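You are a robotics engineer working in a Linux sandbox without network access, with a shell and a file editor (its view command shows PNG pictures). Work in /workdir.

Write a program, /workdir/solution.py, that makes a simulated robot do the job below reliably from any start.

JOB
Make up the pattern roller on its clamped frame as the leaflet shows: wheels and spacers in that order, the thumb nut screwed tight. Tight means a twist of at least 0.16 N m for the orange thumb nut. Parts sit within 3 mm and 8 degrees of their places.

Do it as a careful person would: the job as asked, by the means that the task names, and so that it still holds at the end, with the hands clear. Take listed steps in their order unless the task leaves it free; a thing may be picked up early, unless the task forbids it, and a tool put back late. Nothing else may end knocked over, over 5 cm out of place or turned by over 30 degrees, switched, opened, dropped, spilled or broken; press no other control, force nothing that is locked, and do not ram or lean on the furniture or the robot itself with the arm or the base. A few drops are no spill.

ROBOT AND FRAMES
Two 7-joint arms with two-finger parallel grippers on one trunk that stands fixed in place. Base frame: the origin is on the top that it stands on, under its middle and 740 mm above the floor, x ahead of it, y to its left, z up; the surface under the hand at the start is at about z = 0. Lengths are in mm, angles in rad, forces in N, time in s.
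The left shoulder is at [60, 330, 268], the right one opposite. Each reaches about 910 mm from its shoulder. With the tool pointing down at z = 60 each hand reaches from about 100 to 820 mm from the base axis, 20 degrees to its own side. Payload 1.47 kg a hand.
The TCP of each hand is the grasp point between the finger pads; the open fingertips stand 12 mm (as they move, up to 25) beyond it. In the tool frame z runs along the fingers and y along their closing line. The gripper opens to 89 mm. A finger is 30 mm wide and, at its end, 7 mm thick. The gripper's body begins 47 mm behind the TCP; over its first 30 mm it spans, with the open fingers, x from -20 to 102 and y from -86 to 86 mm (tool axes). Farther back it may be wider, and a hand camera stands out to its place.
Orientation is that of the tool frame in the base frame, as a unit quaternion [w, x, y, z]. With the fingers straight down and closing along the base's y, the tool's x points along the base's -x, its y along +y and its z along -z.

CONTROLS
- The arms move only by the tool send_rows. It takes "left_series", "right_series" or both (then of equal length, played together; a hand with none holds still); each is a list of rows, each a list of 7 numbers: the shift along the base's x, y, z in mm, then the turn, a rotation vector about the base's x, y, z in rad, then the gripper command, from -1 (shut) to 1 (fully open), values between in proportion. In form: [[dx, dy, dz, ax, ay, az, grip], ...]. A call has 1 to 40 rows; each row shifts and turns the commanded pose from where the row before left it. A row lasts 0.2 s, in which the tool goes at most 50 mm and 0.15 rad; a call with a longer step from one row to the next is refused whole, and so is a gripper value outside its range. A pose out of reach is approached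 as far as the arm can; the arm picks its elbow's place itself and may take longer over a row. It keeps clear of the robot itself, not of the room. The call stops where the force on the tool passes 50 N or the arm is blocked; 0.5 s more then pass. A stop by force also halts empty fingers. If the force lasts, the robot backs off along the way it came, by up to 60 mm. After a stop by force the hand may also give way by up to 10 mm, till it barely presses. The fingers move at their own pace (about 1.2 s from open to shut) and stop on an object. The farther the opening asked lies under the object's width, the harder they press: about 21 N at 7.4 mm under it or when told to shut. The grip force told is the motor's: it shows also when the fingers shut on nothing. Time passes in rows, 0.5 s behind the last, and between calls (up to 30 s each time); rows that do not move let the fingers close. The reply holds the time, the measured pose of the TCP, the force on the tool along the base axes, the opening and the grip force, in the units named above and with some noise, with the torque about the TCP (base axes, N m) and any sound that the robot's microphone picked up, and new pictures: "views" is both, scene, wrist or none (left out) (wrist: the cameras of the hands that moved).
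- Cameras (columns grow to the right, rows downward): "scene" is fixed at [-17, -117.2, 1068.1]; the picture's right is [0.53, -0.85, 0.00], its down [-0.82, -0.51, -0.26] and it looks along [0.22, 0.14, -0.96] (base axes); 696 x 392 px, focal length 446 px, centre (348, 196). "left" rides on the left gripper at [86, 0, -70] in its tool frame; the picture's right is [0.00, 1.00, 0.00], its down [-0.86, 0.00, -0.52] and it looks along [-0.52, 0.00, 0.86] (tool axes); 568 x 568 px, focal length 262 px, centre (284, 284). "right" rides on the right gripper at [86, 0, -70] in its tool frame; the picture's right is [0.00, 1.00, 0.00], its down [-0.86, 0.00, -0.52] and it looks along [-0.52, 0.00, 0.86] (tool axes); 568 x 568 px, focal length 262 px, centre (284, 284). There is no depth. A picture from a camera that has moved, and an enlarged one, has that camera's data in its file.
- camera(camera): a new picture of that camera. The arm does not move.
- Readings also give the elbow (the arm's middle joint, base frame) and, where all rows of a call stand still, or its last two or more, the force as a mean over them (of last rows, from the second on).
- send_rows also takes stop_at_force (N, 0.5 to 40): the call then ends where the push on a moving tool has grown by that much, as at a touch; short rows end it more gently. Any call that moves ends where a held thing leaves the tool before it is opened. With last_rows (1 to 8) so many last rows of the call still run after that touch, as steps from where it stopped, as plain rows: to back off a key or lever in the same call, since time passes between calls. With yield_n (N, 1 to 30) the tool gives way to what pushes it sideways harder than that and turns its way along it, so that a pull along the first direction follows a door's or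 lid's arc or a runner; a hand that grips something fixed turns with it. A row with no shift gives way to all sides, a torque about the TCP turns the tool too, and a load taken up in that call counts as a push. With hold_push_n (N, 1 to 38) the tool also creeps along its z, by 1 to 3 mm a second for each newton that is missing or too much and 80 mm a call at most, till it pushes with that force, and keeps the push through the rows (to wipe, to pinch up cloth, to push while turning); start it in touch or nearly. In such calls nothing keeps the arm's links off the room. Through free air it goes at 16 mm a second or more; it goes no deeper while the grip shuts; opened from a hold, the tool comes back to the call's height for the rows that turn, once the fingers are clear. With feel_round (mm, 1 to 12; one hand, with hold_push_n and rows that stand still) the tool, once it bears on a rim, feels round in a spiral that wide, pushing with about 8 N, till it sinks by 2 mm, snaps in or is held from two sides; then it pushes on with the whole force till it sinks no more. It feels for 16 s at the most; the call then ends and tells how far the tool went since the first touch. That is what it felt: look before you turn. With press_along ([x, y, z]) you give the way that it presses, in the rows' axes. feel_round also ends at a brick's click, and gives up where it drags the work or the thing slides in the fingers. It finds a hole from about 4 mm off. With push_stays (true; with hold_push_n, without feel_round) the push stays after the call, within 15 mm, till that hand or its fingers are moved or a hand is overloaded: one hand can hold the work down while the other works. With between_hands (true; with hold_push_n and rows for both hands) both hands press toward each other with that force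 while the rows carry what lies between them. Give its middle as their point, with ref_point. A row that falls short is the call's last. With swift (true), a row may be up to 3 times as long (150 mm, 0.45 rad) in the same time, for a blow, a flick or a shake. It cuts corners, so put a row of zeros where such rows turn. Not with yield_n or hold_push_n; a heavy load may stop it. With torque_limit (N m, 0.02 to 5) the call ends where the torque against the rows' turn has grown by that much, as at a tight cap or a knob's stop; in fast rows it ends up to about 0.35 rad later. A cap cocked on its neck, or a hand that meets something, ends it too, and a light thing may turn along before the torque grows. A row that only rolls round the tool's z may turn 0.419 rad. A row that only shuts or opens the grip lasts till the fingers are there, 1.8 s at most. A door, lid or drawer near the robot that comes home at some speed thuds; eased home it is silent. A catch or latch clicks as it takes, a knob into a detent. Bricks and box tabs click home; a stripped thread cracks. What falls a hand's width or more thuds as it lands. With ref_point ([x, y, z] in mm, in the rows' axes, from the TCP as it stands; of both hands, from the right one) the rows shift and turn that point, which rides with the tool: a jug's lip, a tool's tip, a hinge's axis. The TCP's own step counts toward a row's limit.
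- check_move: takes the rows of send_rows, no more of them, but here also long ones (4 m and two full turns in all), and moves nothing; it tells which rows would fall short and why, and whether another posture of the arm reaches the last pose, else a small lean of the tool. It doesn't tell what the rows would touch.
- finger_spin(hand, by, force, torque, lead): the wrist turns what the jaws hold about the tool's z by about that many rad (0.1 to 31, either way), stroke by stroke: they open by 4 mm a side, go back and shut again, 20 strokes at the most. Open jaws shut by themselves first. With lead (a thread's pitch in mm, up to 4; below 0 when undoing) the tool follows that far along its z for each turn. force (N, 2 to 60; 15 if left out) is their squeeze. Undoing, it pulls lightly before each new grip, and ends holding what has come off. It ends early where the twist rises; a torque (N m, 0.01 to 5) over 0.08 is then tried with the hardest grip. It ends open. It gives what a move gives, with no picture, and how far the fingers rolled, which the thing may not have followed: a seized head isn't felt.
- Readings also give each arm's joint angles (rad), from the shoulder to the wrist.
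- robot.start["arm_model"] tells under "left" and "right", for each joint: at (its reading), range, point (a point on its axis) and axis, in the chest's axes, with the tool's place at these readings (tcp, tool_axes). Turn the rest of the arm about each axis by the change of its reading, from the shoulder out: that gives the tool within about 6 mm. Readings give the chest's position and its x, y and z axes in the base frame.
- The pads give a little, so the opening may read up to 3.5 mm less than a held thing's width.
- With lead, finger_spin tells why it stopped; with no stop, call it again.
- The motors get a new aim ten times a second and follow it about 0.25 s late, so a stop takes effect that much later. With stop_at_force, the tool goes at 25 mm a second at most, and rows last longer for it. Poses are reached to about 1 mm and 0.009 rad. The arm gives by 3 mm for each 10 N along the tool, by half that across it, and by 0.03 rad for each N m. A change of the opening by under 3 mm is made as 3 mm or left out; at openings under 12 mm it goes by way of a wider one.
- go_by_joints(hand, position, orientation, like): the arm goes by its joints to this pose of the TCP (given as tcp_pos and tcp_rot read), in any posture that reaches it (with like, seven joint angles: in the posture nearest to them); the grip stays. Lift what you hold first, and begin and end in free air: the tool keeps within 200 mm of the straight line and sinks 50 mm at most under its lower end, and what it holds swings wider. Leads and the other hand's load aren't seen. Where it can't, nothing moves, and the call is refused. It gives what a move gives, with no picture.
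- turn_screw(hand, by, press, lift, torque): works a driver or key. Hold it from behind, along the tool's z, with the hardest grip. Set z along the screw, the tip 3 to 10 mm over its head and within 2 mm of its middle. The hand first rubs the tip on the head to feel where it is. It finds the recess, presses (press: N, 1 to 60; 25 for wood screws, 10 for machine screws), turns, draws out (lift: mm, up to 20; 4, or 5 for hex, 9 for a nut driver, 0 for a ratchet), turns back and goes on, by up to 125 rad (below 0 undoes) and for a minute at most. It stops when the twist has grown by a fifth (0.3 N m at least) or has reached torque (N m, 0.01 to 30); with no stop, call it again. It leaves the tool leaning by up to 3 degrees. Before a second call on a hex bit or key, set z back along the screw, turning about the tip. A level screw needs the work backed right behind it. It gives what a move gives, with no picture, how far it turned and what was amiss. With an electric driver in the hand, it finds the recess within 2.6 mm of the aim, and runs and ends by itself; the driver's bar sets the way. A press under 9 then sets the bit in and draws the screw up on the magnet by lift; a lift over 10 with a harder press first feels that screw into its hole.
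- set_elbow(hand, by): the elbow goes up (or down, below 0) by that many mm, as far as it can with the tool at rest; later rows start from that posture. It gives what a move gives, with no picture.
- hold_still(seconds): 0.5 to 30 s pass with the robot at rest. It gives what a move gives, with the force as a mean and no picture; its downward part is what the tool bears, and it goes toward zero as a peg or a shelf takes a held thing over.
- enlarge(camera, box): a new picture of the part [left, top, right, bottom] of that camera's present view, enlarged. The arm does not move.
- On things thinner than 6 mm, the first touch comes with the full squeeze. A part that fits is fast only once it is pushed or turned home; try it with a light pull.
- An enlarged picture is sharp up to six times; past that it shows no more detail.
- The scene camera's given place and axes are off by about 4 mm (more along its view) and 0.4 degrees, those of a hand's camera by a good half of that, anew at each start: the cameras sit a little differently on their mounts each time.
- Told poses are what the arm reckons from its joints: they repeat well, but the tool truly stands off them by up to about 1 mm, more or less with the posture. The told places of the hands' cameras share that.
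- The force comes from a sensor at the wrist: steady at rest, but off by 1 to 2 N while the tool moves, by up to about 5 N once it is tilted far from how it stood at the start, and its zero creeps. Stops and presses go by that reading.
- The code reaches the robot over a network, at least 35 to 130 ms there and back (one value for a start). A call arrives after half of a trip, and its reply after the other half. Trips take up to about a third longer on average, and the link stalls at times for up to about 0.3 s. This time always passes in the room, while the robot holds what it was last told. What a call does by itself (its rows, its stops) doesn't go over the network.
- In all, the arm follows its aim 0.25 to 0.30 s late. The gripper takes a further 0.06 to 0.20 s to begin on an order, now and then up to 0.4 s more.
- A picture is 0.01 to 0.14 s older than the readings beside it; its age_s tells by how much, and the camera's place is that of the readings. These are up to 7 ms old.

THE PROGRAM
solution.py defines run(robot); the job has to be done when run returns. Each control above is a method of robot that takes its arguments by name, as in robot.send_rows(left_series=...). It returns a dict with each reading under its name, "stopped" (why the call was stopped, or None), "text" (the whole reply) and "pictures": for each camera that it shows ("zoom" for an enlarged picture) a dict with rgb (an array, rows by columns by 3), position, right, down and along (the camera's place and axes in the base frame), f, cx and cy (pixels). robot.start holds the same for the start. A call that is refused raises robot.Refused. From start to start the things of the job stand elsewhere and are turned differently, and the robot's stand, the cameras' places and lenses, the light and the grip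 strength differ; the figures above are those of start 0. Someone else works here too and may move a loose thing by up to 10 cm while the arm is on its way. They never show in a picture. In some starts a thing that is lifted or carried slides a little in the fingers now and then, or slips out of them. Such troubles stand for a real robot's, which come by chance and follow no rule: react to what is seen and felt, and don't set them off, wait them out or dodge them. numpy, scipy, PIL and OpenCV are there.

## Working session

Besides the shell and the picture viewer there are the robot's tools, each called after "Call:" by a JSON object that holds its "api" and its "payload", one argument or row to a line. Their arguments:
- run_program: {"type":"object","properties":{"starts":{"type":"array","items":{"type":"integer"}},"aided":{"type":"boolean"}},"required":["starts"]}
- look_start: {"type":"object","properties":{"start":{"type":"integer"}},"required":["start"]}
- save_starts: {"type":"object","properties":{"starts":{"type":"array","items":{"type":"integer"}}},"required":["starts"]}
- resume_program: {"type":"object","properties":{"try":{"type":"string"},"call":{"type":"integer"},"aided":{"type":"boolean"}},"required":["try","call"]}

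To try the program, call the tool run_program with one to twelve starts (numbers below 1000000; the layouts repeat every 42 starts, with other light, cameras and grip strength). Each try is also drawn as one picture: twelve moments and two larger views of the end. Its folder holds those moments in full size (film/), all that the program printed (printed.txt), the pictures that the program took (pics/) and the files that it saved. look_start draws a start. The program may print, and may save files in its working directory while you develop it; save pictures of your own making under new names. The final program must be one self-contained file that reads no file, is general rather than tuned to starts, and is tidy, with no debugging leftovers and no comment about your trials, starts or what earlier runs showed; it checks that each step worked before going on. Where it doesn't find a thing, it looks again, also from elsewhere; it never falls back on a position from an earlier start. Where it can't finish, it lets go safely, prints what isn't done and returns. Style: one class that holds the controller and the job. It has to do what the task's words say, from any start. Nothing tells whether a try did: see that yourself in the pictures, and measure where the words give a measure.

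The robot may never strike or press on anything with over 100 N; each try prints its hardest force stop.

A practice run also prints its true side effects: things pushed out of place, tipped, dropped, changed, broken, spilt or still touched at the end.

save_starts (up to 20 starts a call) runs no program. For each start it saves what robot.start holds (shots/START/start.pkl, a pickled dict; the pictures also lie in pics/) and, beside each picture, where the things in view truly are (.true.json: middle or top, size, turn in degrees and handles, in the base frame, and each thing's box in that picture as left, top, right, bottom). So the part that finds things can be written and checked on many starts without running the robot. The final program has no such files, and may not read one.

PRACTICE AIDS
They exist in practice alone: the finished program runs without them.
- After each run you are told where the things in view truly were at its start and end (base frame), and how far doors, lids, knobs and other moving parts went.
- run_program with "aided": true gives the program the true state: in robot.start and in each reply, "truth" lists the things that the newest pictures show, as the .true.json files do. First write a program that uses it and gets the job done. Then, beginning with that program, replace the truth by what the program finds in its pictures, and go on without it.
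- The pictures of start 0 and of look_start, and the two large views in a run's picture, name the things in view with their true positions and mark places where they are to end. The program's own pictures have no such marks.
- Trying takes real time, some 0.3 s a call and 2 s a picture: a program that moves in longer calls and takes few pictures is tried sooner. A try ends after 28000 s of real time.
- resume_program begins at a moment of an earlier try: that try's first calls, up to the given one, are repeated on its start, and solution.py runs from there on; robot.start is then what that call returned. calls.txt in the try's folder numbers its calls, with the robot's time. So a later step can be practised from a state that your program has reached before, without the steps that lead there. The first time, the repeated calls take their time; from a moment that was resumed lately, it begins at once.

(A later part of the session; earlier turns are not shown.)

```bash
cd /workdir; ls -la . src dev runs; wc -l src/*; cat src/00_head.py src/05_init.py
```

```text
.:
total 44
drwxr-xr-x  9 agent agent 4096 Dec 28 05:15 .
drwxr-xr-x 22 root  root  4096 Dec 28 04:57 ..
drwxr-xr-x  2 agent agent 4096 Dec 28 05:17 dev
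drwxr-xr-x  2 agent agent 4096 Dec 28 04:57 pics
drwxr-xr-x  7 agent agent 4096 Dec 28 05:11 runs
drwxr-xr-x 52 agent agent 4096 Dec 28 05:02 shots
-rw-r--r--  1 agent agent 4278 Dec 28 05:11 solution.py
drwxr-xr-x  2 agent agent 4096 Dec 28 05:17 src
drwxr-xr-x  3 agent agent 4096 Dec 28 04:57 start0
drwxr-xr-x  2 agent agent 4096 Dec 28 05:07 view

dev:
total 92
drwxr-xr-x 2 agent agent  4096 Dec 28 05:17 .
drwxr-xr-x 9 agent agent  4096 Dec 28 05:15 ..
-rw-r--r-- 1 agent agent 28462 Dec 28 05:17 _cur.py
-rw-r--r-- 1 agent agent  2103 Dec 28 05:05 base.py
-rw-r--r-- 1 agent agent  1634 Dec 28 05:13 col.py
-rw-r--r-- 1 agent agent  1765 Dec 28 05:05 geo.py
-rw-r--r-- 1 agent agent  1108 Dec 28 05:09 kin.py
-rw-r--r-- 1 agent agent   484 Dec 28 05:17 mk.py
-rw-r--r-- 1 agent agent   536 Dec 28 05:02 mont.py
-rw-r--r-- 1 agent agent   489 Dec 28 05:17 off.py
-rw-r--r-- 1 agent agent  1351 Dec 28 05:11 ov1.py
-rw-r--r-- 1 agent agent  2843 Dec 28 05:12 ov2.py
-rw-r--r-- 1 agent agent  1132 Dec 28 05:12 ov3.py
-rw-r--r-- 1 agent agent   856 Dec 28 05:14 ov4.py
-rw-r--r-- 1 agent agent   824 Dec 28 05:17 t1.py
-rw-r--r-- 1 agent agent  1288 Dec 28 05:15 t_wide.py
-rw-r--r-- 1 agent agent   846 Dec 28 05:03 tab.py

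runs:
total 28
drwxr-xr-x 7 agent agent 4096 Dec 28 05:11 .
drwxr-xr-x 9 agent agent 4096 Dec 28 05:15 ..
drwxr-xr-x 3 agent agent 4096 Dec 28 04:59 002_start1
drwxr-xr-x 4 agent agent 4096 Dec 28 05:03 005_start1
drwxr-xr-x 4 agent agent 4096 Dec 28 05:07 006_start1
drwxr-xr-x 4 agent agent 4096 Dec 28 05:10 007_start37
drwxr-xr-x 4 agent agent 4096 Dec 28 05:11 008_start37

src:
total 40
drwxr-xr-x 2 agent agent  4096 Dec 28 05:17 .
drwxr-xr-x 9 agent agent  4096 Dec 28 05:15 ..
-rw-r--r-- 1 agent agent  3543 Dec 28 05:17 00_head.py
-rw-r--r-- 1 agent agent  1461 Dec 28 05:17 05_init.py
-rw-r--r-- 1 agent agent 11728 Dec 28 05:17 10_model.py
-rw-r--r-- 1 agent agent 11729 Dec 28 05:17 30_wide.py
   73 src/00_head.py
   44 src/05_init.py
  193 src/10_model.py
  193 src/30_wide.py
  503 total
"""Make up the pattern roller: thread the wheels and spacers on the axle, screw the nut tight.

Lengths are in mm, angles in rad.  Poses are planned in joint space against a model of the
robot and of what the cameras have found; the last stretch of every approach is a straight,
force-guarded move.
"""
import itertools
from types import SimpleNamespace as Record

import cv2
import numpy as np
from scipy.optimize import least_squares, minimize
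from scipy.sparse.csgraph import dijkstra
from scipy.spatial.transform import Rotation

HANDS = ("left", "right")
UP = np.array([0.0, 0.0, 1.0])

# The kit.  Parts: outer radius and height.
WHEELS = ("green", "red", "blue", "yellow")
SIZE = {**{wheel: (26.0, 20.0) for wheel in WHEELS}, "spacer": (12.0, 12.0), "nut": (15.0, 16.0)}
COLLAR_TOP, AXLE_TOP, AXLE_RADIUS = 31.0, 162.0, 4.0
TIGHT = 0.16

# The clamped frame, in its own axes (origin under the axle, x towards the handle):
# middle, half sizes, whether it is an upright cylinder.
FRAME_SOLIDS = (
    ((68, 0, 6), (115, 37, 6), False),
    ((148, 0, 58), (12, 28, 59), False),
    ((135, 0, 93), (62, 14, 14), False),
    ((60, 0, 93), (20, 5, 5), False),
    ((44, 0, 55), (6, 5, 42), False),
    ((26, 0, 16), (16, 19, 9), False),
    ((0, 0, 16), (14, 0, 16), True),
    ((0, 0, 81), (4, 0, 81), True),
)

# The leaflet is an A3 sheet that leans back; places on it are (across, up) from the middle
# of its lower edge.  The four large wheel pictures are listed in the order of their steps.
SHEET_WIDTH, SHEET_HEIGHT, SHEET_LEAN = 420.0, 297.0, 0.475
WHEEL_PICTURES = ((-55, 233), (143, 234), (-53, 147), (147, 147))

# The right arm's links as capsules (link, one end, other end, radius); the left arm is its
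# mirror image.  Links 0 to 3 are measured from the shoulder, 4 from the elbow, 5 and 6 from
# the wrist, all with the arm stretched upwards.
ARM_CAPSULES = (
    (0, (0, 0, -250), (0, 0, -100), 46), (0, (-55, 0, -240), (-85, 0, -240), 22),
    (1, (0, 0, -60), (0, 0, 0), 48), (1, (0, 25, 0), (0, 25, 0), 46),
    (2, (0, 80, 0), (0, 75, 130), 45), (2, (0, 35, 140), (0, 0, 150), 47), (2, (0, 0, 190), (0, 0, 190), 47),
    (3, (0, 0, 230), (45, 20, 285), 48), (3, (52, -25, 293), (52, -25, 293), 46),
    (4, (0, -80, 0), (-77, -70, 85), 42), (4, (-77, -35, 85), (-77, 0, 90), 44), (4, (-77, 0, 130), (-77, 0, 170), 43),
    (5, (0, 0, -140), (0, 0, -110), 42), (5, (0, -30, -90), (0, -52, -60), 33), (5, (0, -50, -30), (0, -48, 0), 35),
    (6, (0, -5, 0), (0, 25, 0), 42), (6, (-38, 10, 5), (-38, 10, 5), 42), (6, (-76, 0, -5), (-76, 0, 55), 38),
)
# The hand without its fingers, as spheres (x, y, z, radius) in the tool's axes.
HAND_SPHERES = (
    *((x, y, -57, 10) for x in (-15, 15) for y in (-42, -21, 0, 21, 42)),
    *((0, y, -78, 28) for y in (-26, 0, 26)), (0, -20, -104, 33), (0, 20, -104, 33),
    (0, -10, -132, 38), (0, 10, -132, 38), (0, 0, -165, 39), (0, -42, -164, 11), (0, 42, -164, 11),
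    (-42, 0, -99, 25), (91, 0, -81, 21), (68, 0, -101, 7), (52, 0, -111, 7),
)
CAMERA_PLACE = np.array([86.0, 0.0, -70.0])
CAMERA_AXES = np.array([[0, 1, 0], [-0.857, 0, -0.516], [-0.516, 0, 0.857]]).T
PALM, FULL_OPENING, FINGER_HALF_WIDTH = 47.0, 89.0, 15.0
PARKED = np.array([0.0, -0.2, 0.0, 0.95, 0.0, 2.3, 0.0])

# The trunk between the arms: middle, half sizes, upright cylinder or not, lean about y.
TRUNK_SOLIDS = (
    ((0, 0, 45), (49, 0, 45), True, 0.0),
    ((-18, 0, 100), (88, 32, 16), False, 0.0),
    ((-95, 0, 480), (16, 16, 400), False, -0.24),
    ((-150, 0, 900), (130, 110, 130), False, 0.0),
)


class RollerJob:
    """Controls the robot and does the job."""

    def __init__(self, robot):
        self.robot = robot
        self.state = robot.start
        self.arm = {hand: self.build_arm(hand) for hand in HANDS}
        self.grip = {hand: 1.0 for hand in HANDS}
        self.load = {hand: None for hand in HANDS}
        self.mount = {camera: np.zeros(6) for camera in robot.start["pictures"]}
        self.table_colour = {}
        self.views = []
        self.frame = self.leaflet = self.table = None
        self.parts = []
        self.stack = []
        self.stations = {}
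        self.random = np.random.default_rng(0)

    # ------------------------------------------------------------------ readings

    def call(self, control, **arguments):
        """Use a control and keep its readings."""
        reply = getattr(self.robot, control)(**arguments)
        if "left_tcp_pos" in reply:
            self.state = reply
        return reply

    def position(self, hand):
        return np.array(self.state[hand + "_tcp_pos"], float)

    def axes(self, hand):
        return Rotation.from_quat(np.roll(self.state[hand + "_tcp_rot"], -1)).as_matrix()

    def posture(self, hand):
        return np.array(self.state[hand + "_joint angles"]) * self.arm[hand].sense

    def opening(self, hand):
        return self.state[hand + "_gripper_width"]

    def stack_top(self):
        return COLLAR_TOP + sum(SIZE[kind][1] for kind in self.stack)
```

```bash
cd /workdir; cat src/10_model.py
```

```text
    # ------------------------------------------------------------------ the robot's model

    def build_arm(self, hand):
        """Link lengths, joint senses and limits from the robot's own description."""
        model = self.robot.start["arm_model"][hand]
        turn, shift, points, axes = Rotation.identity(), np.zeros(3), [], []
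        for point, axis, reading in zip(model["point"], model["axis"], model["at"]):
            points.append(turn.apply(point) + shift)
            axes.append(turn.apply(axis))
            turn = turn * Rotation.from_rotvec(-reading * np.array(axis))
            shift = points[-1] - turn.apply(point)
        sense = np.sign(np.sum(axes, 1))
        spheres = [(link, *(np.array(a) + share * np.subtract(b, a)) * (1, sense[0], 1), radius)
                   for link, a, b, radius in ARM_CAPSULES
                   for share in np.linspace(0, 1, 1 + int(np.ceil(np.linalg.norm(np.subtract(b, a)) / radius)))]
        return Record(shoulder=points[0] + self.robot.start["chest position"], upper=points[3] - points[0],
                      fore=points[4] - points[3], wrist=points[6] - points[4], sense=sense,
                      tool=np.linalg.norm(turn.apply(model["tcp"]) + shift - points[6]),
                      limits=np.sort(np.array(model["range"]) * sense[:, None], 1), spheres=np.array(spheres))

    @staticmethod
    def turned(axis, angles):
        """Rotation matrices about the y axis (1) or the z axis (2)."""
        angles = np.asarray(angles, float)
        i, j = (2, 0) if axis == 1 else (0, 1)
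        turns = np.zeros(angles.shape + (3, 3))
        turns[..., axis, axis] = 1
        turns[..., i, i] = turns[..., j, j] = np.cos(angles)
        turns[..., j, i], turns[..., i, j] = np.sin(angles), -np.sin(angles)
        return turns

    def pointing(self, heading, tilt=0.0):
        """Tool axes: fingers down, camera side towards heading and raised by tilt."""
        return self.turned(2, heading) @ self.turned(1, -np.asarray(tilt)) @ np.diag([1.0, -1.0, -1.0])

    def links(self, hand, postures):
        """Origins and axes of the links 0 to 6 and of the tool, for rows of joint angles."""
        arm, postures = self.arm[hand], np.atleast_2d(postures)
        axes = [np.broadcast_to(np.eye(3), (len(postures), 3, 3))]
        for joint in range(7):
            axes.append(axes[-1] @ self.turned(2 - joint % 2, postures[:, joint]))
        axes[7] = axes[7] * (-1, -1, 1)
        shoulder = np.broadcast_to(arm.shoulder, (len(postures), 3))
        elbow = shoulder + axes[3] @ arm.upper
        wrist = elbow + axes[4] @ arm.fore
        tcp = wrist + axes[6] @ arm.wrist + arm.tool * axes[7][:, :, 2]
        return np.stack([shoulder] * 4 + [elbow, wrist, wrist, tcp], 1), np.stack(axes, 1)

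    def solve(self, hand, position, axes, swing=0.0, branch=1):
        """Joint angles for tool poses, NaN where there are none.

        swing turns the wrist about the tool away from the arm's plane; branch (1 or -1) is
        the side on which the elbow stands.  All arguments may be arrays of equal length.
        """
        arm = self.arm[hand]
        flange = axes * (-1, -1, 1)
        outward = np.einsum("...ji,...j->...i", flange, (position - arm.shoulder) * (1, 1, 0))
        roll = self.wrapped(np.pi - np.arctan2(outward[..., 1], outward[..., 0]) + swing)
        sixth = flange @ self.turned(2, -roll)
        span = position - arm.tool * axes[..., 2] - sixth @ arm.wrist - arm.shoulder
        upper, fore = np.linalg.norm(arm.upper), np.linalg.norm(arm.fore)
        with np.errstate(invalid="ignore"):
            elbow = np.arccos((np.sum(span ** 2, -1) - upper ** 2 - fore ** 2) / (2 * upper * fore))
            elbow += np.arctan2(arm.upper[0], arm.upper[2]) - np.arctan2(arm.fore[0], arm.fore[2])
            inner = self.turned(1, -elbow) @ arm.upper + arm.fore
            local = np.einsum("...ji,...j->...i", sixth, span)
            pitch = self.wrapped(np.arctan2(-local[..., 0], local[..., 2]) - branch * np.arccos(
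                inner[..., 2] / np.hypot(local[..., 0], local[..., 2])))
        fifth = sixth @ self.turned(1, -pitch)
        local = np.einsum("...ji,...j->...i", fifth, span) * np.sign(inner[..., :1])
        twist = np.arctan2(-local[..., 1], local[..., 0])
        third = fifth @ self.turned(2, -twist) @ self.turned(1, -elbow)
        side = np.where(third[..., 2, 0] > 0, -1.0, 1.0)
        postures = np.stack(np.broadcast_arrays(
            np.arctan2(side * third[..., 1, 2], side * third[..., 0, 2]),
            side * np.arccos(np.clip(third[..., 2, 2], -1, 1)),
            np.arctan2(side * third[..., 2, 1], -side * third[..., 2, 0]), elbow, twist, pitch, roll), -1)
        within = np.all((postures > arm.limits[:, 0] + 0.08) & (postures < arm.limits[:, 1] - 0.08), -1)
        return np.where(within[..., None], postures, np.nan)

    @staticmethod
    def wrapped(angles):
        return (angles + np.pi) % (2 * np.pi) - np.pi

    @staticmethod
    def finger_reach(opening):
        """How far the fingertips stand beyond the TCP; the linkage draws them in as they open."""
        return np.sqrt(55.0 ** 2 - (opening / 2 - 9.0) ** 2) - 29.9

    def body(self, hand, postures, opening, load=None):
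        """The arm as spheres: middles for each posture, radii and the links they belong to."""
        tip, inner = self.finger_reach(opening), opening / 2
        knuckle = np.array([0, 44 + 0.39 * opening, tip - 68 - 0.1 * opening, 10])
        hinge = np.array([0, inner + 9, tip - 44, 12])
        finger = [*((x, inner + 3.5, tip - 3.5, 3.7) for x in (-11.5, -4, 4, 11.5)),
                  *((x, inner + 6.5, tip - depth, 7.5) for x in (-8, 8) for depth in (15, 29)),
                  hinge, (hinge + knuckle) / 2, knuckle]
        spheres = np.vstack([HAND_SPHERES, finger, np.array(finger) * (1, -1, 1, 1)])
        if load is not None:
            spheres = np.vstack([spheres, (0, 0, tip - 6, SIZE[load][0] + 2)])
        spheres = np.vstack([self.arm[hand].spheres, np.insert(spheres, 0, 7, 1)])
        link = spheres[:, 0].astype(int)
        origins, axes = self.links(hand, postures)
        return origins[:, link] + np.einsum("nmij,mj->nmi", axes[:, link], spheres[:, 1:4]), spheres[:, 4], link

    def robot_spheres(self, hands=HANDS):
        """Middles and radii of the spheres of these arms as they stand."""
        bodies = [self.body(hand, self.posture(hand), self.opening(hand)) for hand in hands]
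        return np.vstack([middles[0] for middles, _, _ in bodies]), np.hstack([radii for _, radii, _ in bodies])

    # ------------------------------------------------------------------ the room's model

    def fixtures(self):
        """Trunk, frame, stack and leaflet as solids (middle, axes, half sizes, round, berth)."""
        solids = [(middle, self.turned(1, lean), half, is_round, 3.0) for middle, half, is_round, lean in TRUNK_SOLIDS]
        if self.frame is not None:
            solids += [(self.placed(self.frame, middle), self.turned(2, self.frame[2]), half, is_round, 2.0)
                       for middle, half, is_round in FRAME_SOLIDS]
            if self.stack:
                half = (self.stack_top() - COLLAR_TOP) / 2
                solids.append(((*self.frame[:2], COLLAR_TOP + half), np.eye(3), (SIZE["red"][0], 0, half), True, 1.0))
        if self.leaflet is not None:
            turn = self.turned(2, self.leaflet[2])
            solids += [(self.placed(self.leaflet, self.on_sheet((0, SHEET_HEIGHT / 2))),
                        turn @ Rotation.from_rotvec([-SHEET_LEAN, 0, 0]).as_matrix(),
                        (SHEET_WIDTH / 2, 3, SHEET_HEIGHT / 2), False, 10.0),
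                       (self.placed(self.leaflet, (0, 135, 70)), turn, (SHEET_WIDTH / 2 - 10, 58, 70), False, 8.0)]
        return solids

    def loose_solids(self, ignore=None):
        """The parts that lie on the table, as solids."""
        return [(part.middle, np.eye(3), (SIZE[part.kind][0], 0, part.middle[2]), True, 2.0)
                for part in self.parts if part is not ignore]

    @staticmethod
    def distances(points, solids):
        """For each point the least distance to any solid, less that solid's berth."""
        least = np.full(points.shape[:-1], np.inf)
        for middle, axes, half, is_round, berth in solids:
            local = np.abs((points - middle) @ axes)
            if is_round:
                local[..., 0], local[..., 1] = np.hypot(local[..., 0], local[..., 1]), -1e3
            local -= half
            outside = np.sqrt(np.sum(np.maximum(local, 0) ** 2, -1))
            least = np.minimum(least, outside + np.minimum(local.max(-1), 0) - berth)
        return least

    def clearance(self, hand, postures, opening, solids, load=None, at_work=False, other=None):
        """For each posture the free room round the arm, below zero where it comes too near.

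        at_work lets the hand come down to the table; other is the posture of the other arm,
        if not its present one.
        """
        middles, radii, link = self.body(hand, postures, opening, load)
        moving = link > 1
        points, sizes = middles[:, moving], radii[moving] + np.where(link[moving] < 7, 6.0, 0.0)
        gaps = np.minimum(self.distances(points, solids), points[..., 2] + at_work * 100 * (radii[moving] < 8))
        if self.table is not None:
            local = (points @ self.turned(2, self.table.yaw))[..., :2]
            gaps = np.minimum(gaps, np.minimum(local - self.table.low + 250, self.table.high + (250, 0) - local).min(-1))
        least = (gaps - sizes).min(1)
        partner = HANDS[1 - HANDS.index(hand)]
        others, other_radii, _ = self.body(partner, self.posture(partner) if other is None else other, self.opening(partner))
        least = np.minimum(least, self.gaps(points, radii[moving], others, other_radii).min((1, 2)) - 10)
        near, far = link < 6, link > 3
        apart = (link[far][None, :] - link[near][:, None] > 2) | ((link[far] == 7) & (link[near] == 5)[:, None])
        own = self.gaps(middles[:, near], radii[near], middles[:, far], radii[far])
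        return np.minimum(least, np.where(apart, own, np.inf).min((1, 2)) - 6)

    @staticmethod
    def gaps(middles, radii, other_middles, other_radii):
        """The gaps between the spheres of two sets, posture by posture."""
        squares = (np.sum(middles ** 2, -1)[:, :, None] + np.sum(other_middles ** 2, -1)[:, None, :]
                   - 2 * middles @ other_middles.transpose(0, 2, 1))
        return np.sqrt(np.maximum(squares, 0)) - radii[:, None] - other_radii

    def in_sight(self, view, points, solids, border=8):
        """Which points lie inside a picture with neither a solid nor the robot before them."""
        points = np.atleast_2d(points)
        seen = np.all(np.abs(self.project(view, points) - view.half) < view.half - border, -1)
        rays = points - view.position
        for middle, axes, half, is_round, _ in solids:
            half = np.array((half[0], half[0], half[2]) if is_round else half)
            origin, ways = (view.position - middle) @ axes, rays @ axes + 1e-9
            one, two = (-half - origin) / ways, (half - origin) / ways
            enter, leave = np.minimum(one, two).max(-1), np.maximum(one, two).min(-1)
            seen &= (enter > leave) | (enter > 1) | (leave < 0)
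        middles, radii = view.robot[0] - view.position, view.robot[1]
        lengths = np.linalg.norm(rays, axis=-1, keepdims=True)
        along = rays / lengths @ middles.T
        squares = np.sum(middles ** 2, -1)
        blocked = (squares - along ** 2 < radii ** 2) & (along > 0) & (along < lengths) & (squares > radii ** 2)
        return seen & ~blocked.any(-1)
```

```bash
cd /workdir; cat src/30_wide.py; cat dev/mk.py dev/off.py dev/geo.py dev/base.py
```

```text
    # ------------------------------------------------------------------ pictures

    def view_of(self, picture, camera):
        """A picture with its camera's pose, corrected by what is known of the mount."""
        axes = np.array([picture["right"], picture["down"], picture["along"]], float).T
        view = Record(camera=camera, rgb=picture["rgb"], f=picture["f"], masks=None,
                      centre=np.array([picture["cx"], picture["cy"]]) - 0.5,
                      half=np.array(picture["rgb"].shape[1::-1]) / 2,
                      told=(np.array(picture["position"], float), axes), robot=self.robot_spheres())
        view.position, view.axes = self.corrected(view, self.mount[camera])
        return view

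    @staticmethod
    def corrected(view, mount):
        """Place and axes of a camera that is shifted and turned by mount in its own axes."""
        position, axes = view.told
        return position + axes @ mount[:3], axes @ Rotation.from_rotvec(mount[3:]).as_matrix()

    @staticmethod
    def project(view, points):
        """Pixel coordinates of points; those behind the camera land far outside the picture."""
        local = (np.asarray(points, float) - view.position) @ view.axes
        pixels = view.centre + view.f * local[..., :2] / np.maximum(local[..., 2:], 1.0)
        return np.where(local[..., 2:] > 1.0, pixels, -1e4)

    @staticmethod
    def at_height(view, pixels, height):
        """Where the rays through pixels meet a level plane."""
        flat = (np.asarray(pixels, float) - view.centre) / view.f
        rays = np.concatenate([flat, np.ones_like(flat[..., :1])], -1) @ view.axes.T
        return view.position + rays * (height - view.position[2]) / np.minimum(rays[..., 2:], -1e-3)

    def sample(self, view, image, points):
        """Values of an image where points appear in it, NaN outside."""
        pixels = self.project(view, points).astype(np.float32)
        grid = pixels.reshape(-1, pixels.shape[-2], 2)
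        values = cv2.remap(image, grid, None, cv2.INTER_LINEAR, borderValue=(np.nan,) * 4)
        return values.reshape(pixels.shape[:-1] + image.shape[2:])

    @staticmethod
    def shades(view):
        """Per pixel: log of red over green, log of green over blue, brightest channel."""
        smooth = cv2.GaussianBlur(view.rgb.astype(np.float32), (0, 0), 0.8) + 2.0
        red, green, blue = np.log(smooth).transpose(2, 0, 1)
        return red - green, green - blue, smooth.max(2)

    def learn_table_colour(self, camera):
        """Take the commonest beige on the table's plane as this camera's colour reference."""
        grid = np.stack(np.meshgrid(np.arange(0, 700, 6.0), np.arange(-450, 450, 6.0), [0.0]), -1)
        found = np.concatenate([
            self.sample(view, cv2.blur(np.dstack(self.shades(view)), (5, 5)), grid[:, :, 0]).reshape(-1, 3)
            for view in self.views if view.camera == camera])
        found = found[found[:, 2] > 60]
        counts, reds, yellows = np.histogram2d(found[:, 0], found[:, 1], (40, 50), ((-0.16, 0.24), (-0.08, 0.42)))
        counts = cv2.GaussianBlur(counts, (0, 0), 1.5)
        peaks = np.argwhere((counts == cv2.dilate(counts, np.ones((7, 7)))) & (counts > 0.25 * counts.max()))
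        red, yellow = peaks[np.argmax(peaks[:, 1])]
        self.table_colour[camera] = (reds[red] + 0.005, yellows[yellow] + 0.005)

    def masks(self, view):
        """Which pixels have the colour of what, judged against the table top."""
        if view.masks is None:
            red, yellow, light = self.shades(view)
            red, yellow = red - self.table_colour[view.camera][0], yellow - self.table_colour[view.camera][1]
            beige = (np.abs(red) < 0.06) & (np.abs(yellow) < 0.07) & (light > 55)
            usual = np.median(light[beige]) if beige.sum() > 200 else 130.0
            weight = (beige & (light > 0.6 * usual)).astype(np.float32)
            around = (cv2.blur(weight * light, (101, 101)) + 0.02 * usual) / (cv2.blur(weight, (101, 101)) + 0.02)
            level = light / around
            golden = red + 0.15 * yellow > 0.23
            view.level = level
            view.masks = {
                "table": beige & (level > 0.6),
                "paper": (np.abs(red) < 0.1) & (yellow < -0.06) & (yellow > -0.3) & (level > 1.0),
                "wood": (red > 0.15) & (red < 0.42) & (yellow > 0.0) & (yellow < 0.4) & (level > 0.3),
                "olive": (red > -0.2) & (yellow > 0.4) & ~golden,
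                "red": (red > 0.7) & (yellow < 0.25),
                "nut": (red > 0.4) & (yellow > 0.4),
                "yellow": (red < 0.35) & (yellow > 0.7) & golden,
                "green": (red < -0.35) & (yellow > 0.15),
                "blue": (red < -0.22) & (yellow < -0.35),
                "spacer": (np.abs(red) < 0.2) & (yellow > -0.45) & (yellow < 0.2)
                          & ((level < 0.42) | ((level < 0.72) & (yellow < -0.06))),
            }
            view.masks["wheel"] = np.any([view.masks[wheel] for wheel in WHEELS], 0)
        return view.masks

    def evidence(self, views, colour, points, blur):
        """The share of the views that show a colour at each of the points."""
        total, count = 0.0, 0.0
        for view in views:
            mask = cv2.GaussianBlur(self.masks(view)[colour].astype(np.float32), (0, 0), blur)
            values = self.sample(view, mask, points)
            total, count = total + np.nan_to_num(values), count + np.isfinite(values)
        return total / np.maximum(count, 1)

    # ------------------------------------------------------------------ the fixed things

    @staticmethod
    def placed(pose, points):
        """Points given in the axes of a thing that stands at pose (x, y, yaw)."""
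        return np.asarray(points, float) @ Rotation.from_rotvec(pose[2] * UP).as_matrix().T + [*pose[:2], 0]

    @staticmethod
    def on_sheet(places):
        """Places on the leaflet's sheet as points in the leaflet's axes."""
        across, up = np.asarray(places, float).T
        return np.stack([across, up * np.sin(SHEET_LEAN), up * np.cos(SHEET_LEAN)], -1)

    def find_pattern(self, pattern):
        """Pose and score of a thing, given as rows of (colour, weight, points at one height)."""
        step, reach = 6.0, 50
        xs, ys = np.arange(-300, 1200, step), np.arange(-900, 900, step)
        maps = [weight / len(points) * self.evidence(self.views, colour, np.stack(np.broadcast_arrays(
            xs[:, None], ys, points[0][2]), -1), 1.5) for colour, weight, points in pattern]
        best = (-np.inf, None)
        for yaw in np.arange(0, 2 * np.pi, 0.05):
            score = 0.0
            for layer, (_, _, points) in zip(maps, pattern):
                for i, j in np.rint(self.placed((0, 0, yaw), points)[:, :2] / step).astype(int) + reach:
                    score = score + layer[i:len(xs) - 2 * reach + i, j:len(ys) - 2 * reach + j]
            i, j = np.unravel_index(np.argmax(score), score.shape)
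            best = max(best, (score[i, j], (xs[i + reach], ys[j + reach], yaw)))
        layers = [(view, 0.3 if view.camera == "scene" else 1.0, {
            colour: cv2.GaussianBlur(self.masks(view)[colour].astype(np.float32), (0, 0), 2.0)
            for colour, _, _ in pattern}) for view in self.views]

        def misfit(pose):
            return -sum(trust * weight * np.nan_to_num(self.sample(view, images[colour], self.placed(pose, points))).mean()
                        for view, trust, images in layers for colour, weight, points in pattern)

        simplex = np.array(best[1]) + np.vstack([np.zeros(3), np.diag([6, 6, 0.04])])
        fit = minimize(misfit, best[1], method="Nelder-Mead",
                       options={"initial_simplex": simplex, "xatol": 0.2, "fatol": 1e-3, "maxfev": 120})
        return fit.x, best[0] / sum(weight for _, weight, _ in pattern if weight > 0)

    def find_frame(self):
        """The clamp by its wooden board and post and the roller's olive handle."""
        along = np.arange(-30, 171, 20)
        return self.find_pattern((
            ("wood", 1.0, [(x, y, 12) for x in along for y in (-29, 29)] + [(-39, y, 12) for y in (-15, 0, 15)] * 2),
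            ("wood", -0.7, [(x, y, 3) for x in along[:7] for y in (-45, 45)] + [(-54, y, 3) for y in (-20, 0, 20)] * 2),
            ("olive", 1.0, [(x, 0, 93) for x in (82, 92, 102, 112, 122, 180)]),
            ("olive", -0.3, [(x, 0, 93) for x in (45, 55, 65)]),
            ("wood", 0.5, [(x, y, 116) for x in (142, 154) for y in (-12, 0, 12)])))

    def find_leaflet(self):
        """The leaflet by its white sheet and the layout of the pictures on it."""
        rows = (("wheel", 1.0, (-65, -45, 133, 153), 233), ("wheel", 1.0, (-63, -43, 137, 157), 147),
                ("wheel", 0.5, (-62, 64, 88), 52), ("olive", 1.0, (-10, 10, 135, 160, 185), 48),
                ("olive", 0.3, (-150, -125), 222), ("paper", 0.5, (-195, -110, 10, 110, 195), 20),
                ("paper", 0.3, (-195, -110, -10, 90, 195), 135), ("paper", 0.2, (60, 120, 190), 285),
                ("paper", -0.3, (-180, -90, 0, 90, 180), -12))
        return self.find_pattern([(colour, weight, self.on_sheet([(u, up) for u in across]))
                                  for colour, weight, across, up in rows])

    def read_order(self):
        """The wheels in the order of the leaflet's steps, or None while that is not clear."""
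        patch = np.array([(u, v) for u in range(-16, 17, 4) for v in range(-9, 10, 3)])
        points = np.array([self.placed(self.leaflet, self.on_sheet(patch + place)) for place in WHEEL_PICTURES])
        seen = np.array([self.evidence(self.views, wheel, points, 0.5).mean(1) for wheel in WHEELS])
        order = seen.argmax(0)
        clear = len(set(order)) == len(WHEELS) and np.all(seen.max(0) > 0.08 + 0.7 * seen.sum(0))
        return [WHEELS[i] for i in order] if clear else None

    def find_table(self):
        """The table top: its yaw, with y towards the wall behind the leaflet, and its extent."""
        step = 6.0
        grid = np.stack(np.broadcast_arrays(np.arange(-500, 1400, step)[:, None], np.arange(-1100, 1100, step), 0.0), -1)
        top = (self.evidence(self.views, "table", grid, 2.0) > 0.3).astype(np.uint8)
        top = cv2.morphologyEx(top, cv2.MORPH_OPEN, np.ones((9, 9)))
        _, labels, stats, _ = cv2.connectedComponentsWithStats(cv2.dilate(top, np.ones((7, 7))))
        points = grid[(labels == 1 + np.argmax(stats[1:, 4])) & (top > 0)]
        ahead = self.frame[2] + np.pi * (np.cos(self.frame[2] - self.leaflet[2]) < 0)
        behind_leaflet = self.placed((0, 0, -ahead), self.placed(self.leaflet, (0, 200, 0)))[1]
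        edges = np.arange(behind_leaflet, behind_leaflet + 500, 2.0)
        best = (0.0, ahead, behind_leaflet + 50)
        for yaw in ahead + np.arange(-0.12, 0.121, 0.01):
            depths = np.sort(self.placed((0, 0, -yaw), points)[:, 1])
            before, at, beyond = (np.searchsorted(depths, edges + shift) for shift in (-18, 0, 18))
            fall = (at - before) - (beyond - at)
            best = max(best, (fall.max(), yaw, edges[np.argmax(fall)]))
        _, yaw, wall = best
        feet = self.placed((0, 0, -yaw), [self.arm[hand].shoulder for hand in HANDS])[:, :2]
        low, high = np.percentile(self.placed((0, 0, -yaw), points)[:, :2], (0.5, 99.5), axis=0)
        return Record(yaw=yaw, low=np.minimum(low, feet.min(0) - 100),
                      high=np.maximum((high[0], wall), feet.max(0) + (100, 140)))

    @staticmethod
    def ring(count):
        """Evenly spread unit vectors in the level plane."""
        angles = np.arange(count) * 2 * np.pi / count
        return np.stack([np.cos(angles), np.sin(angles), 0 * angles], -1)
import glob,sys
def source(): return ''.join(open(f).read()+('\n' if i and not open(f).read().endswith('\n\n') and f!=sorted(glob.glob('/workdir/src/[0-9]*.py'))[-1] else '') for i,f in enumerate(sorted(glob.glob('/workdir/src/[0-9]*.py'))))
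if __name__=='__main__':
    s=source()
    for extra in sys.argv[1:]: s+='\n\n'+open(f'/workdir/dev/{extra}.py').read()
    compile(s,'solution.py','exec')
    open('/workdir/solution.py','w').write(s)
    print(len(s.splitlines()),'lines')
from geo import *
import time,sys,mk
open('/workdir/dev/_cur.py','w').write(mk.source())
from _cur import *
def job(s,look=True):
    st=start(s);j=RollerJob(Record(start=st,Refused=ValueError))
    if look:
        j.views=[j.view_of(p,c) for c,p in st['pictures'].items()]
        for c in st['pictures']: j.learn_table_colour(c)
        j.frame,fs=j.find_frame();j.leaflet,ls=j.find_leaflet();j.table=j.find_table()
    return j
ALL=sorted(int(x) for x in os.listdir('/workdir/shots'))
import json,numpy as np,cv2,pickle,glob,os
def pic(path):
    path=path.rsplit('.',1)[0] if path.endswith(('.png','.json')) else path
    d=json.load(open(path+'.json'))
    for k in ('position','right','down','along'): d[k]=np.array(d[k],float)
    d['rgb']=cv2.imread(path+'.png')[:,:,::-1].copy()
    return d
def ray(p,u,v):
    d=p['along']+p['right']*(u-p['cx'])/p['f']+p['down']*(v-p['cy'])/p['f']
    return d/np.linalg.norm(d)
def tri(obs):
    A=np.zeros((3,3));b=np.zeros(3)
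    for p,u,v in obs:
        d=ray(p,u,v);M=np.eye(3)-np.outer(d,d);A+=M;b+=M@p['position']
    x=np.linalg.solve(A,b)
    return x,[round(float(np.linalg.norm(np.cross(x-p['position'],ray(p,u,v)))),2) for p,u,v in obs]
def onz(p,u,v,z):
    d=ray(p,u,v);return p['position']+d*(z-p['position'][2])/d[2]
def proj(p,X):
    X=np.asarray(X,float)-p['position']
    z=X@p['along']
    return np.stack([p['cx']+p['f']*(X@p['right'])/z,p['cy']+p['f']*(X@p['down'])/z],-1)
def start(s): return pickle.load(open(f'/workdir/shots/{s}/start.pkl','rb'))
def truth(s):
    T={}
    for c in ('scene','right','left'):
        for t in json.load(open(f'/workdir/shots/{s}/pics/000_{c}.true.json'))['things']:
            T[(t['name'],tuple(t['centre']))]=t
    return list(T.values())
def mont(ims,cols,out,scale=1):
    h=max(i.shape[0] for i in ims);w=max(i.shape[1] for i in ims)
    ims=[np.pad(i,((0,h-i.shape[0]),(0,w-i.shape[1]),(0,0))) for i in ims]
    while len(ims)%cols: ims.append(ims[0]*0)
    m=np.vstack([np.hstack(ims[i:i+cols]) for i in range(0,len(ims),cols)])
    if scale!=1: m=cv2.resize(m,None,fx=scale,fy=scale,interpolation=cv2.INTER_AREA if scale<1 else cv2.INTER_CUBIC)
    cv2.imwrite(out,m[:,:,::-1])
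np.set_printoptions(precision=2,suppress=True,linewidth=160)
import numpy as np, pickle, time, json
from scipy.spatial.transform import Rotation as Rot
np.set_printoptions(precision=2,suppress=True,linewidth=160)
DOWN=np.diag([-1.,1,-1])
def rz(a): return Rot.from_rotvec([0,0,a]).as_matrix()
def ry(a): return Rot.from_rotvec([0,a,0]).as_matrix()
def ori(yaw,tilt=0): return rz(yaw)@DOWN@ry(tilt)
class B:
    def __init__(s,robot):
        s.r=robot; s.last=robot.start; s.grip={'left':1,'right':1}
    def call(s,name,**k):
        r=getattr(s.r,name)(**k)
        if 'left_tcp_pos' in r: s.last=r
        return r
    def pos(s,h): return np.array(s.last[h+'_tcp_pos'])
    def rot(s,h):
        q=s.last[h+'_tcp_rot']; return Rot.from_quat([q[1],q[2],q[3],q[0]]).as_matrix()
    def extra(s,r):
        return {k:v for k,v in r.items() if k not in('text','pictures','truth','chest position','chest axes') and not k.startswith(('left_','right_')) and v is not None}
    def show(s,h,tag='',r=None):
        r=r or s.last
        print(tag,np.array(r[h+'_tcp_pos']),'F',r[h+'_force'],'T',r[h+'_ft_torque'],'w',r[h+'_gripper_width'],'gf',r[h+'_grip_force'],s.extra(r))
    def rows(s,h,rows,tag='',**k):
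        r=s.call('send_rows',**{h+'_series':[[float(x) for x in w] for w in rows]},**k); s.show(h,tag); return r
    def go(s,h,p,R=None,grip=None,step=45,tag='',**k):
        if grip is not None: s.grip[h]=grip
        d=np.array(p,float)-s.pos(h)
        w=np.zeros(3) if R is None else Rot.from_matrix(R@s.rot(h).T).as_rotvec()
        n=int(max(1,np.ceil(np.linalg.norm(d)/step),np.ceil(np.linalg.norm(w)/0.14)))
        return s.rows(h,[[*(d/n),*(w/n),s.grip[h]]]*n,tag,**k)
    def setgrip(s,h,g,tag='grip'):
        s.grip[h]=g; return s.rows(h,[[0,0,0,0,0,0,g]],tag)
    def zoom(s,h,X,half):
        p=s.call('camera',camera=h)['pictures'][h]
        d=np.array(X)-p['position'];z=d@p['along']
        u=p['cx']+p['f']*(d@p['right'])/z;v=p['cy']+p['f']*(d@p['down'])/z
        u=min(max(u,half),568-half);v=min(max(v,half),568-half)
        return s.call('enlarge',camera=h,box=[int(u-half),int(v-half),int(u+half),int(v+half)])['pictures']['zoom']
```

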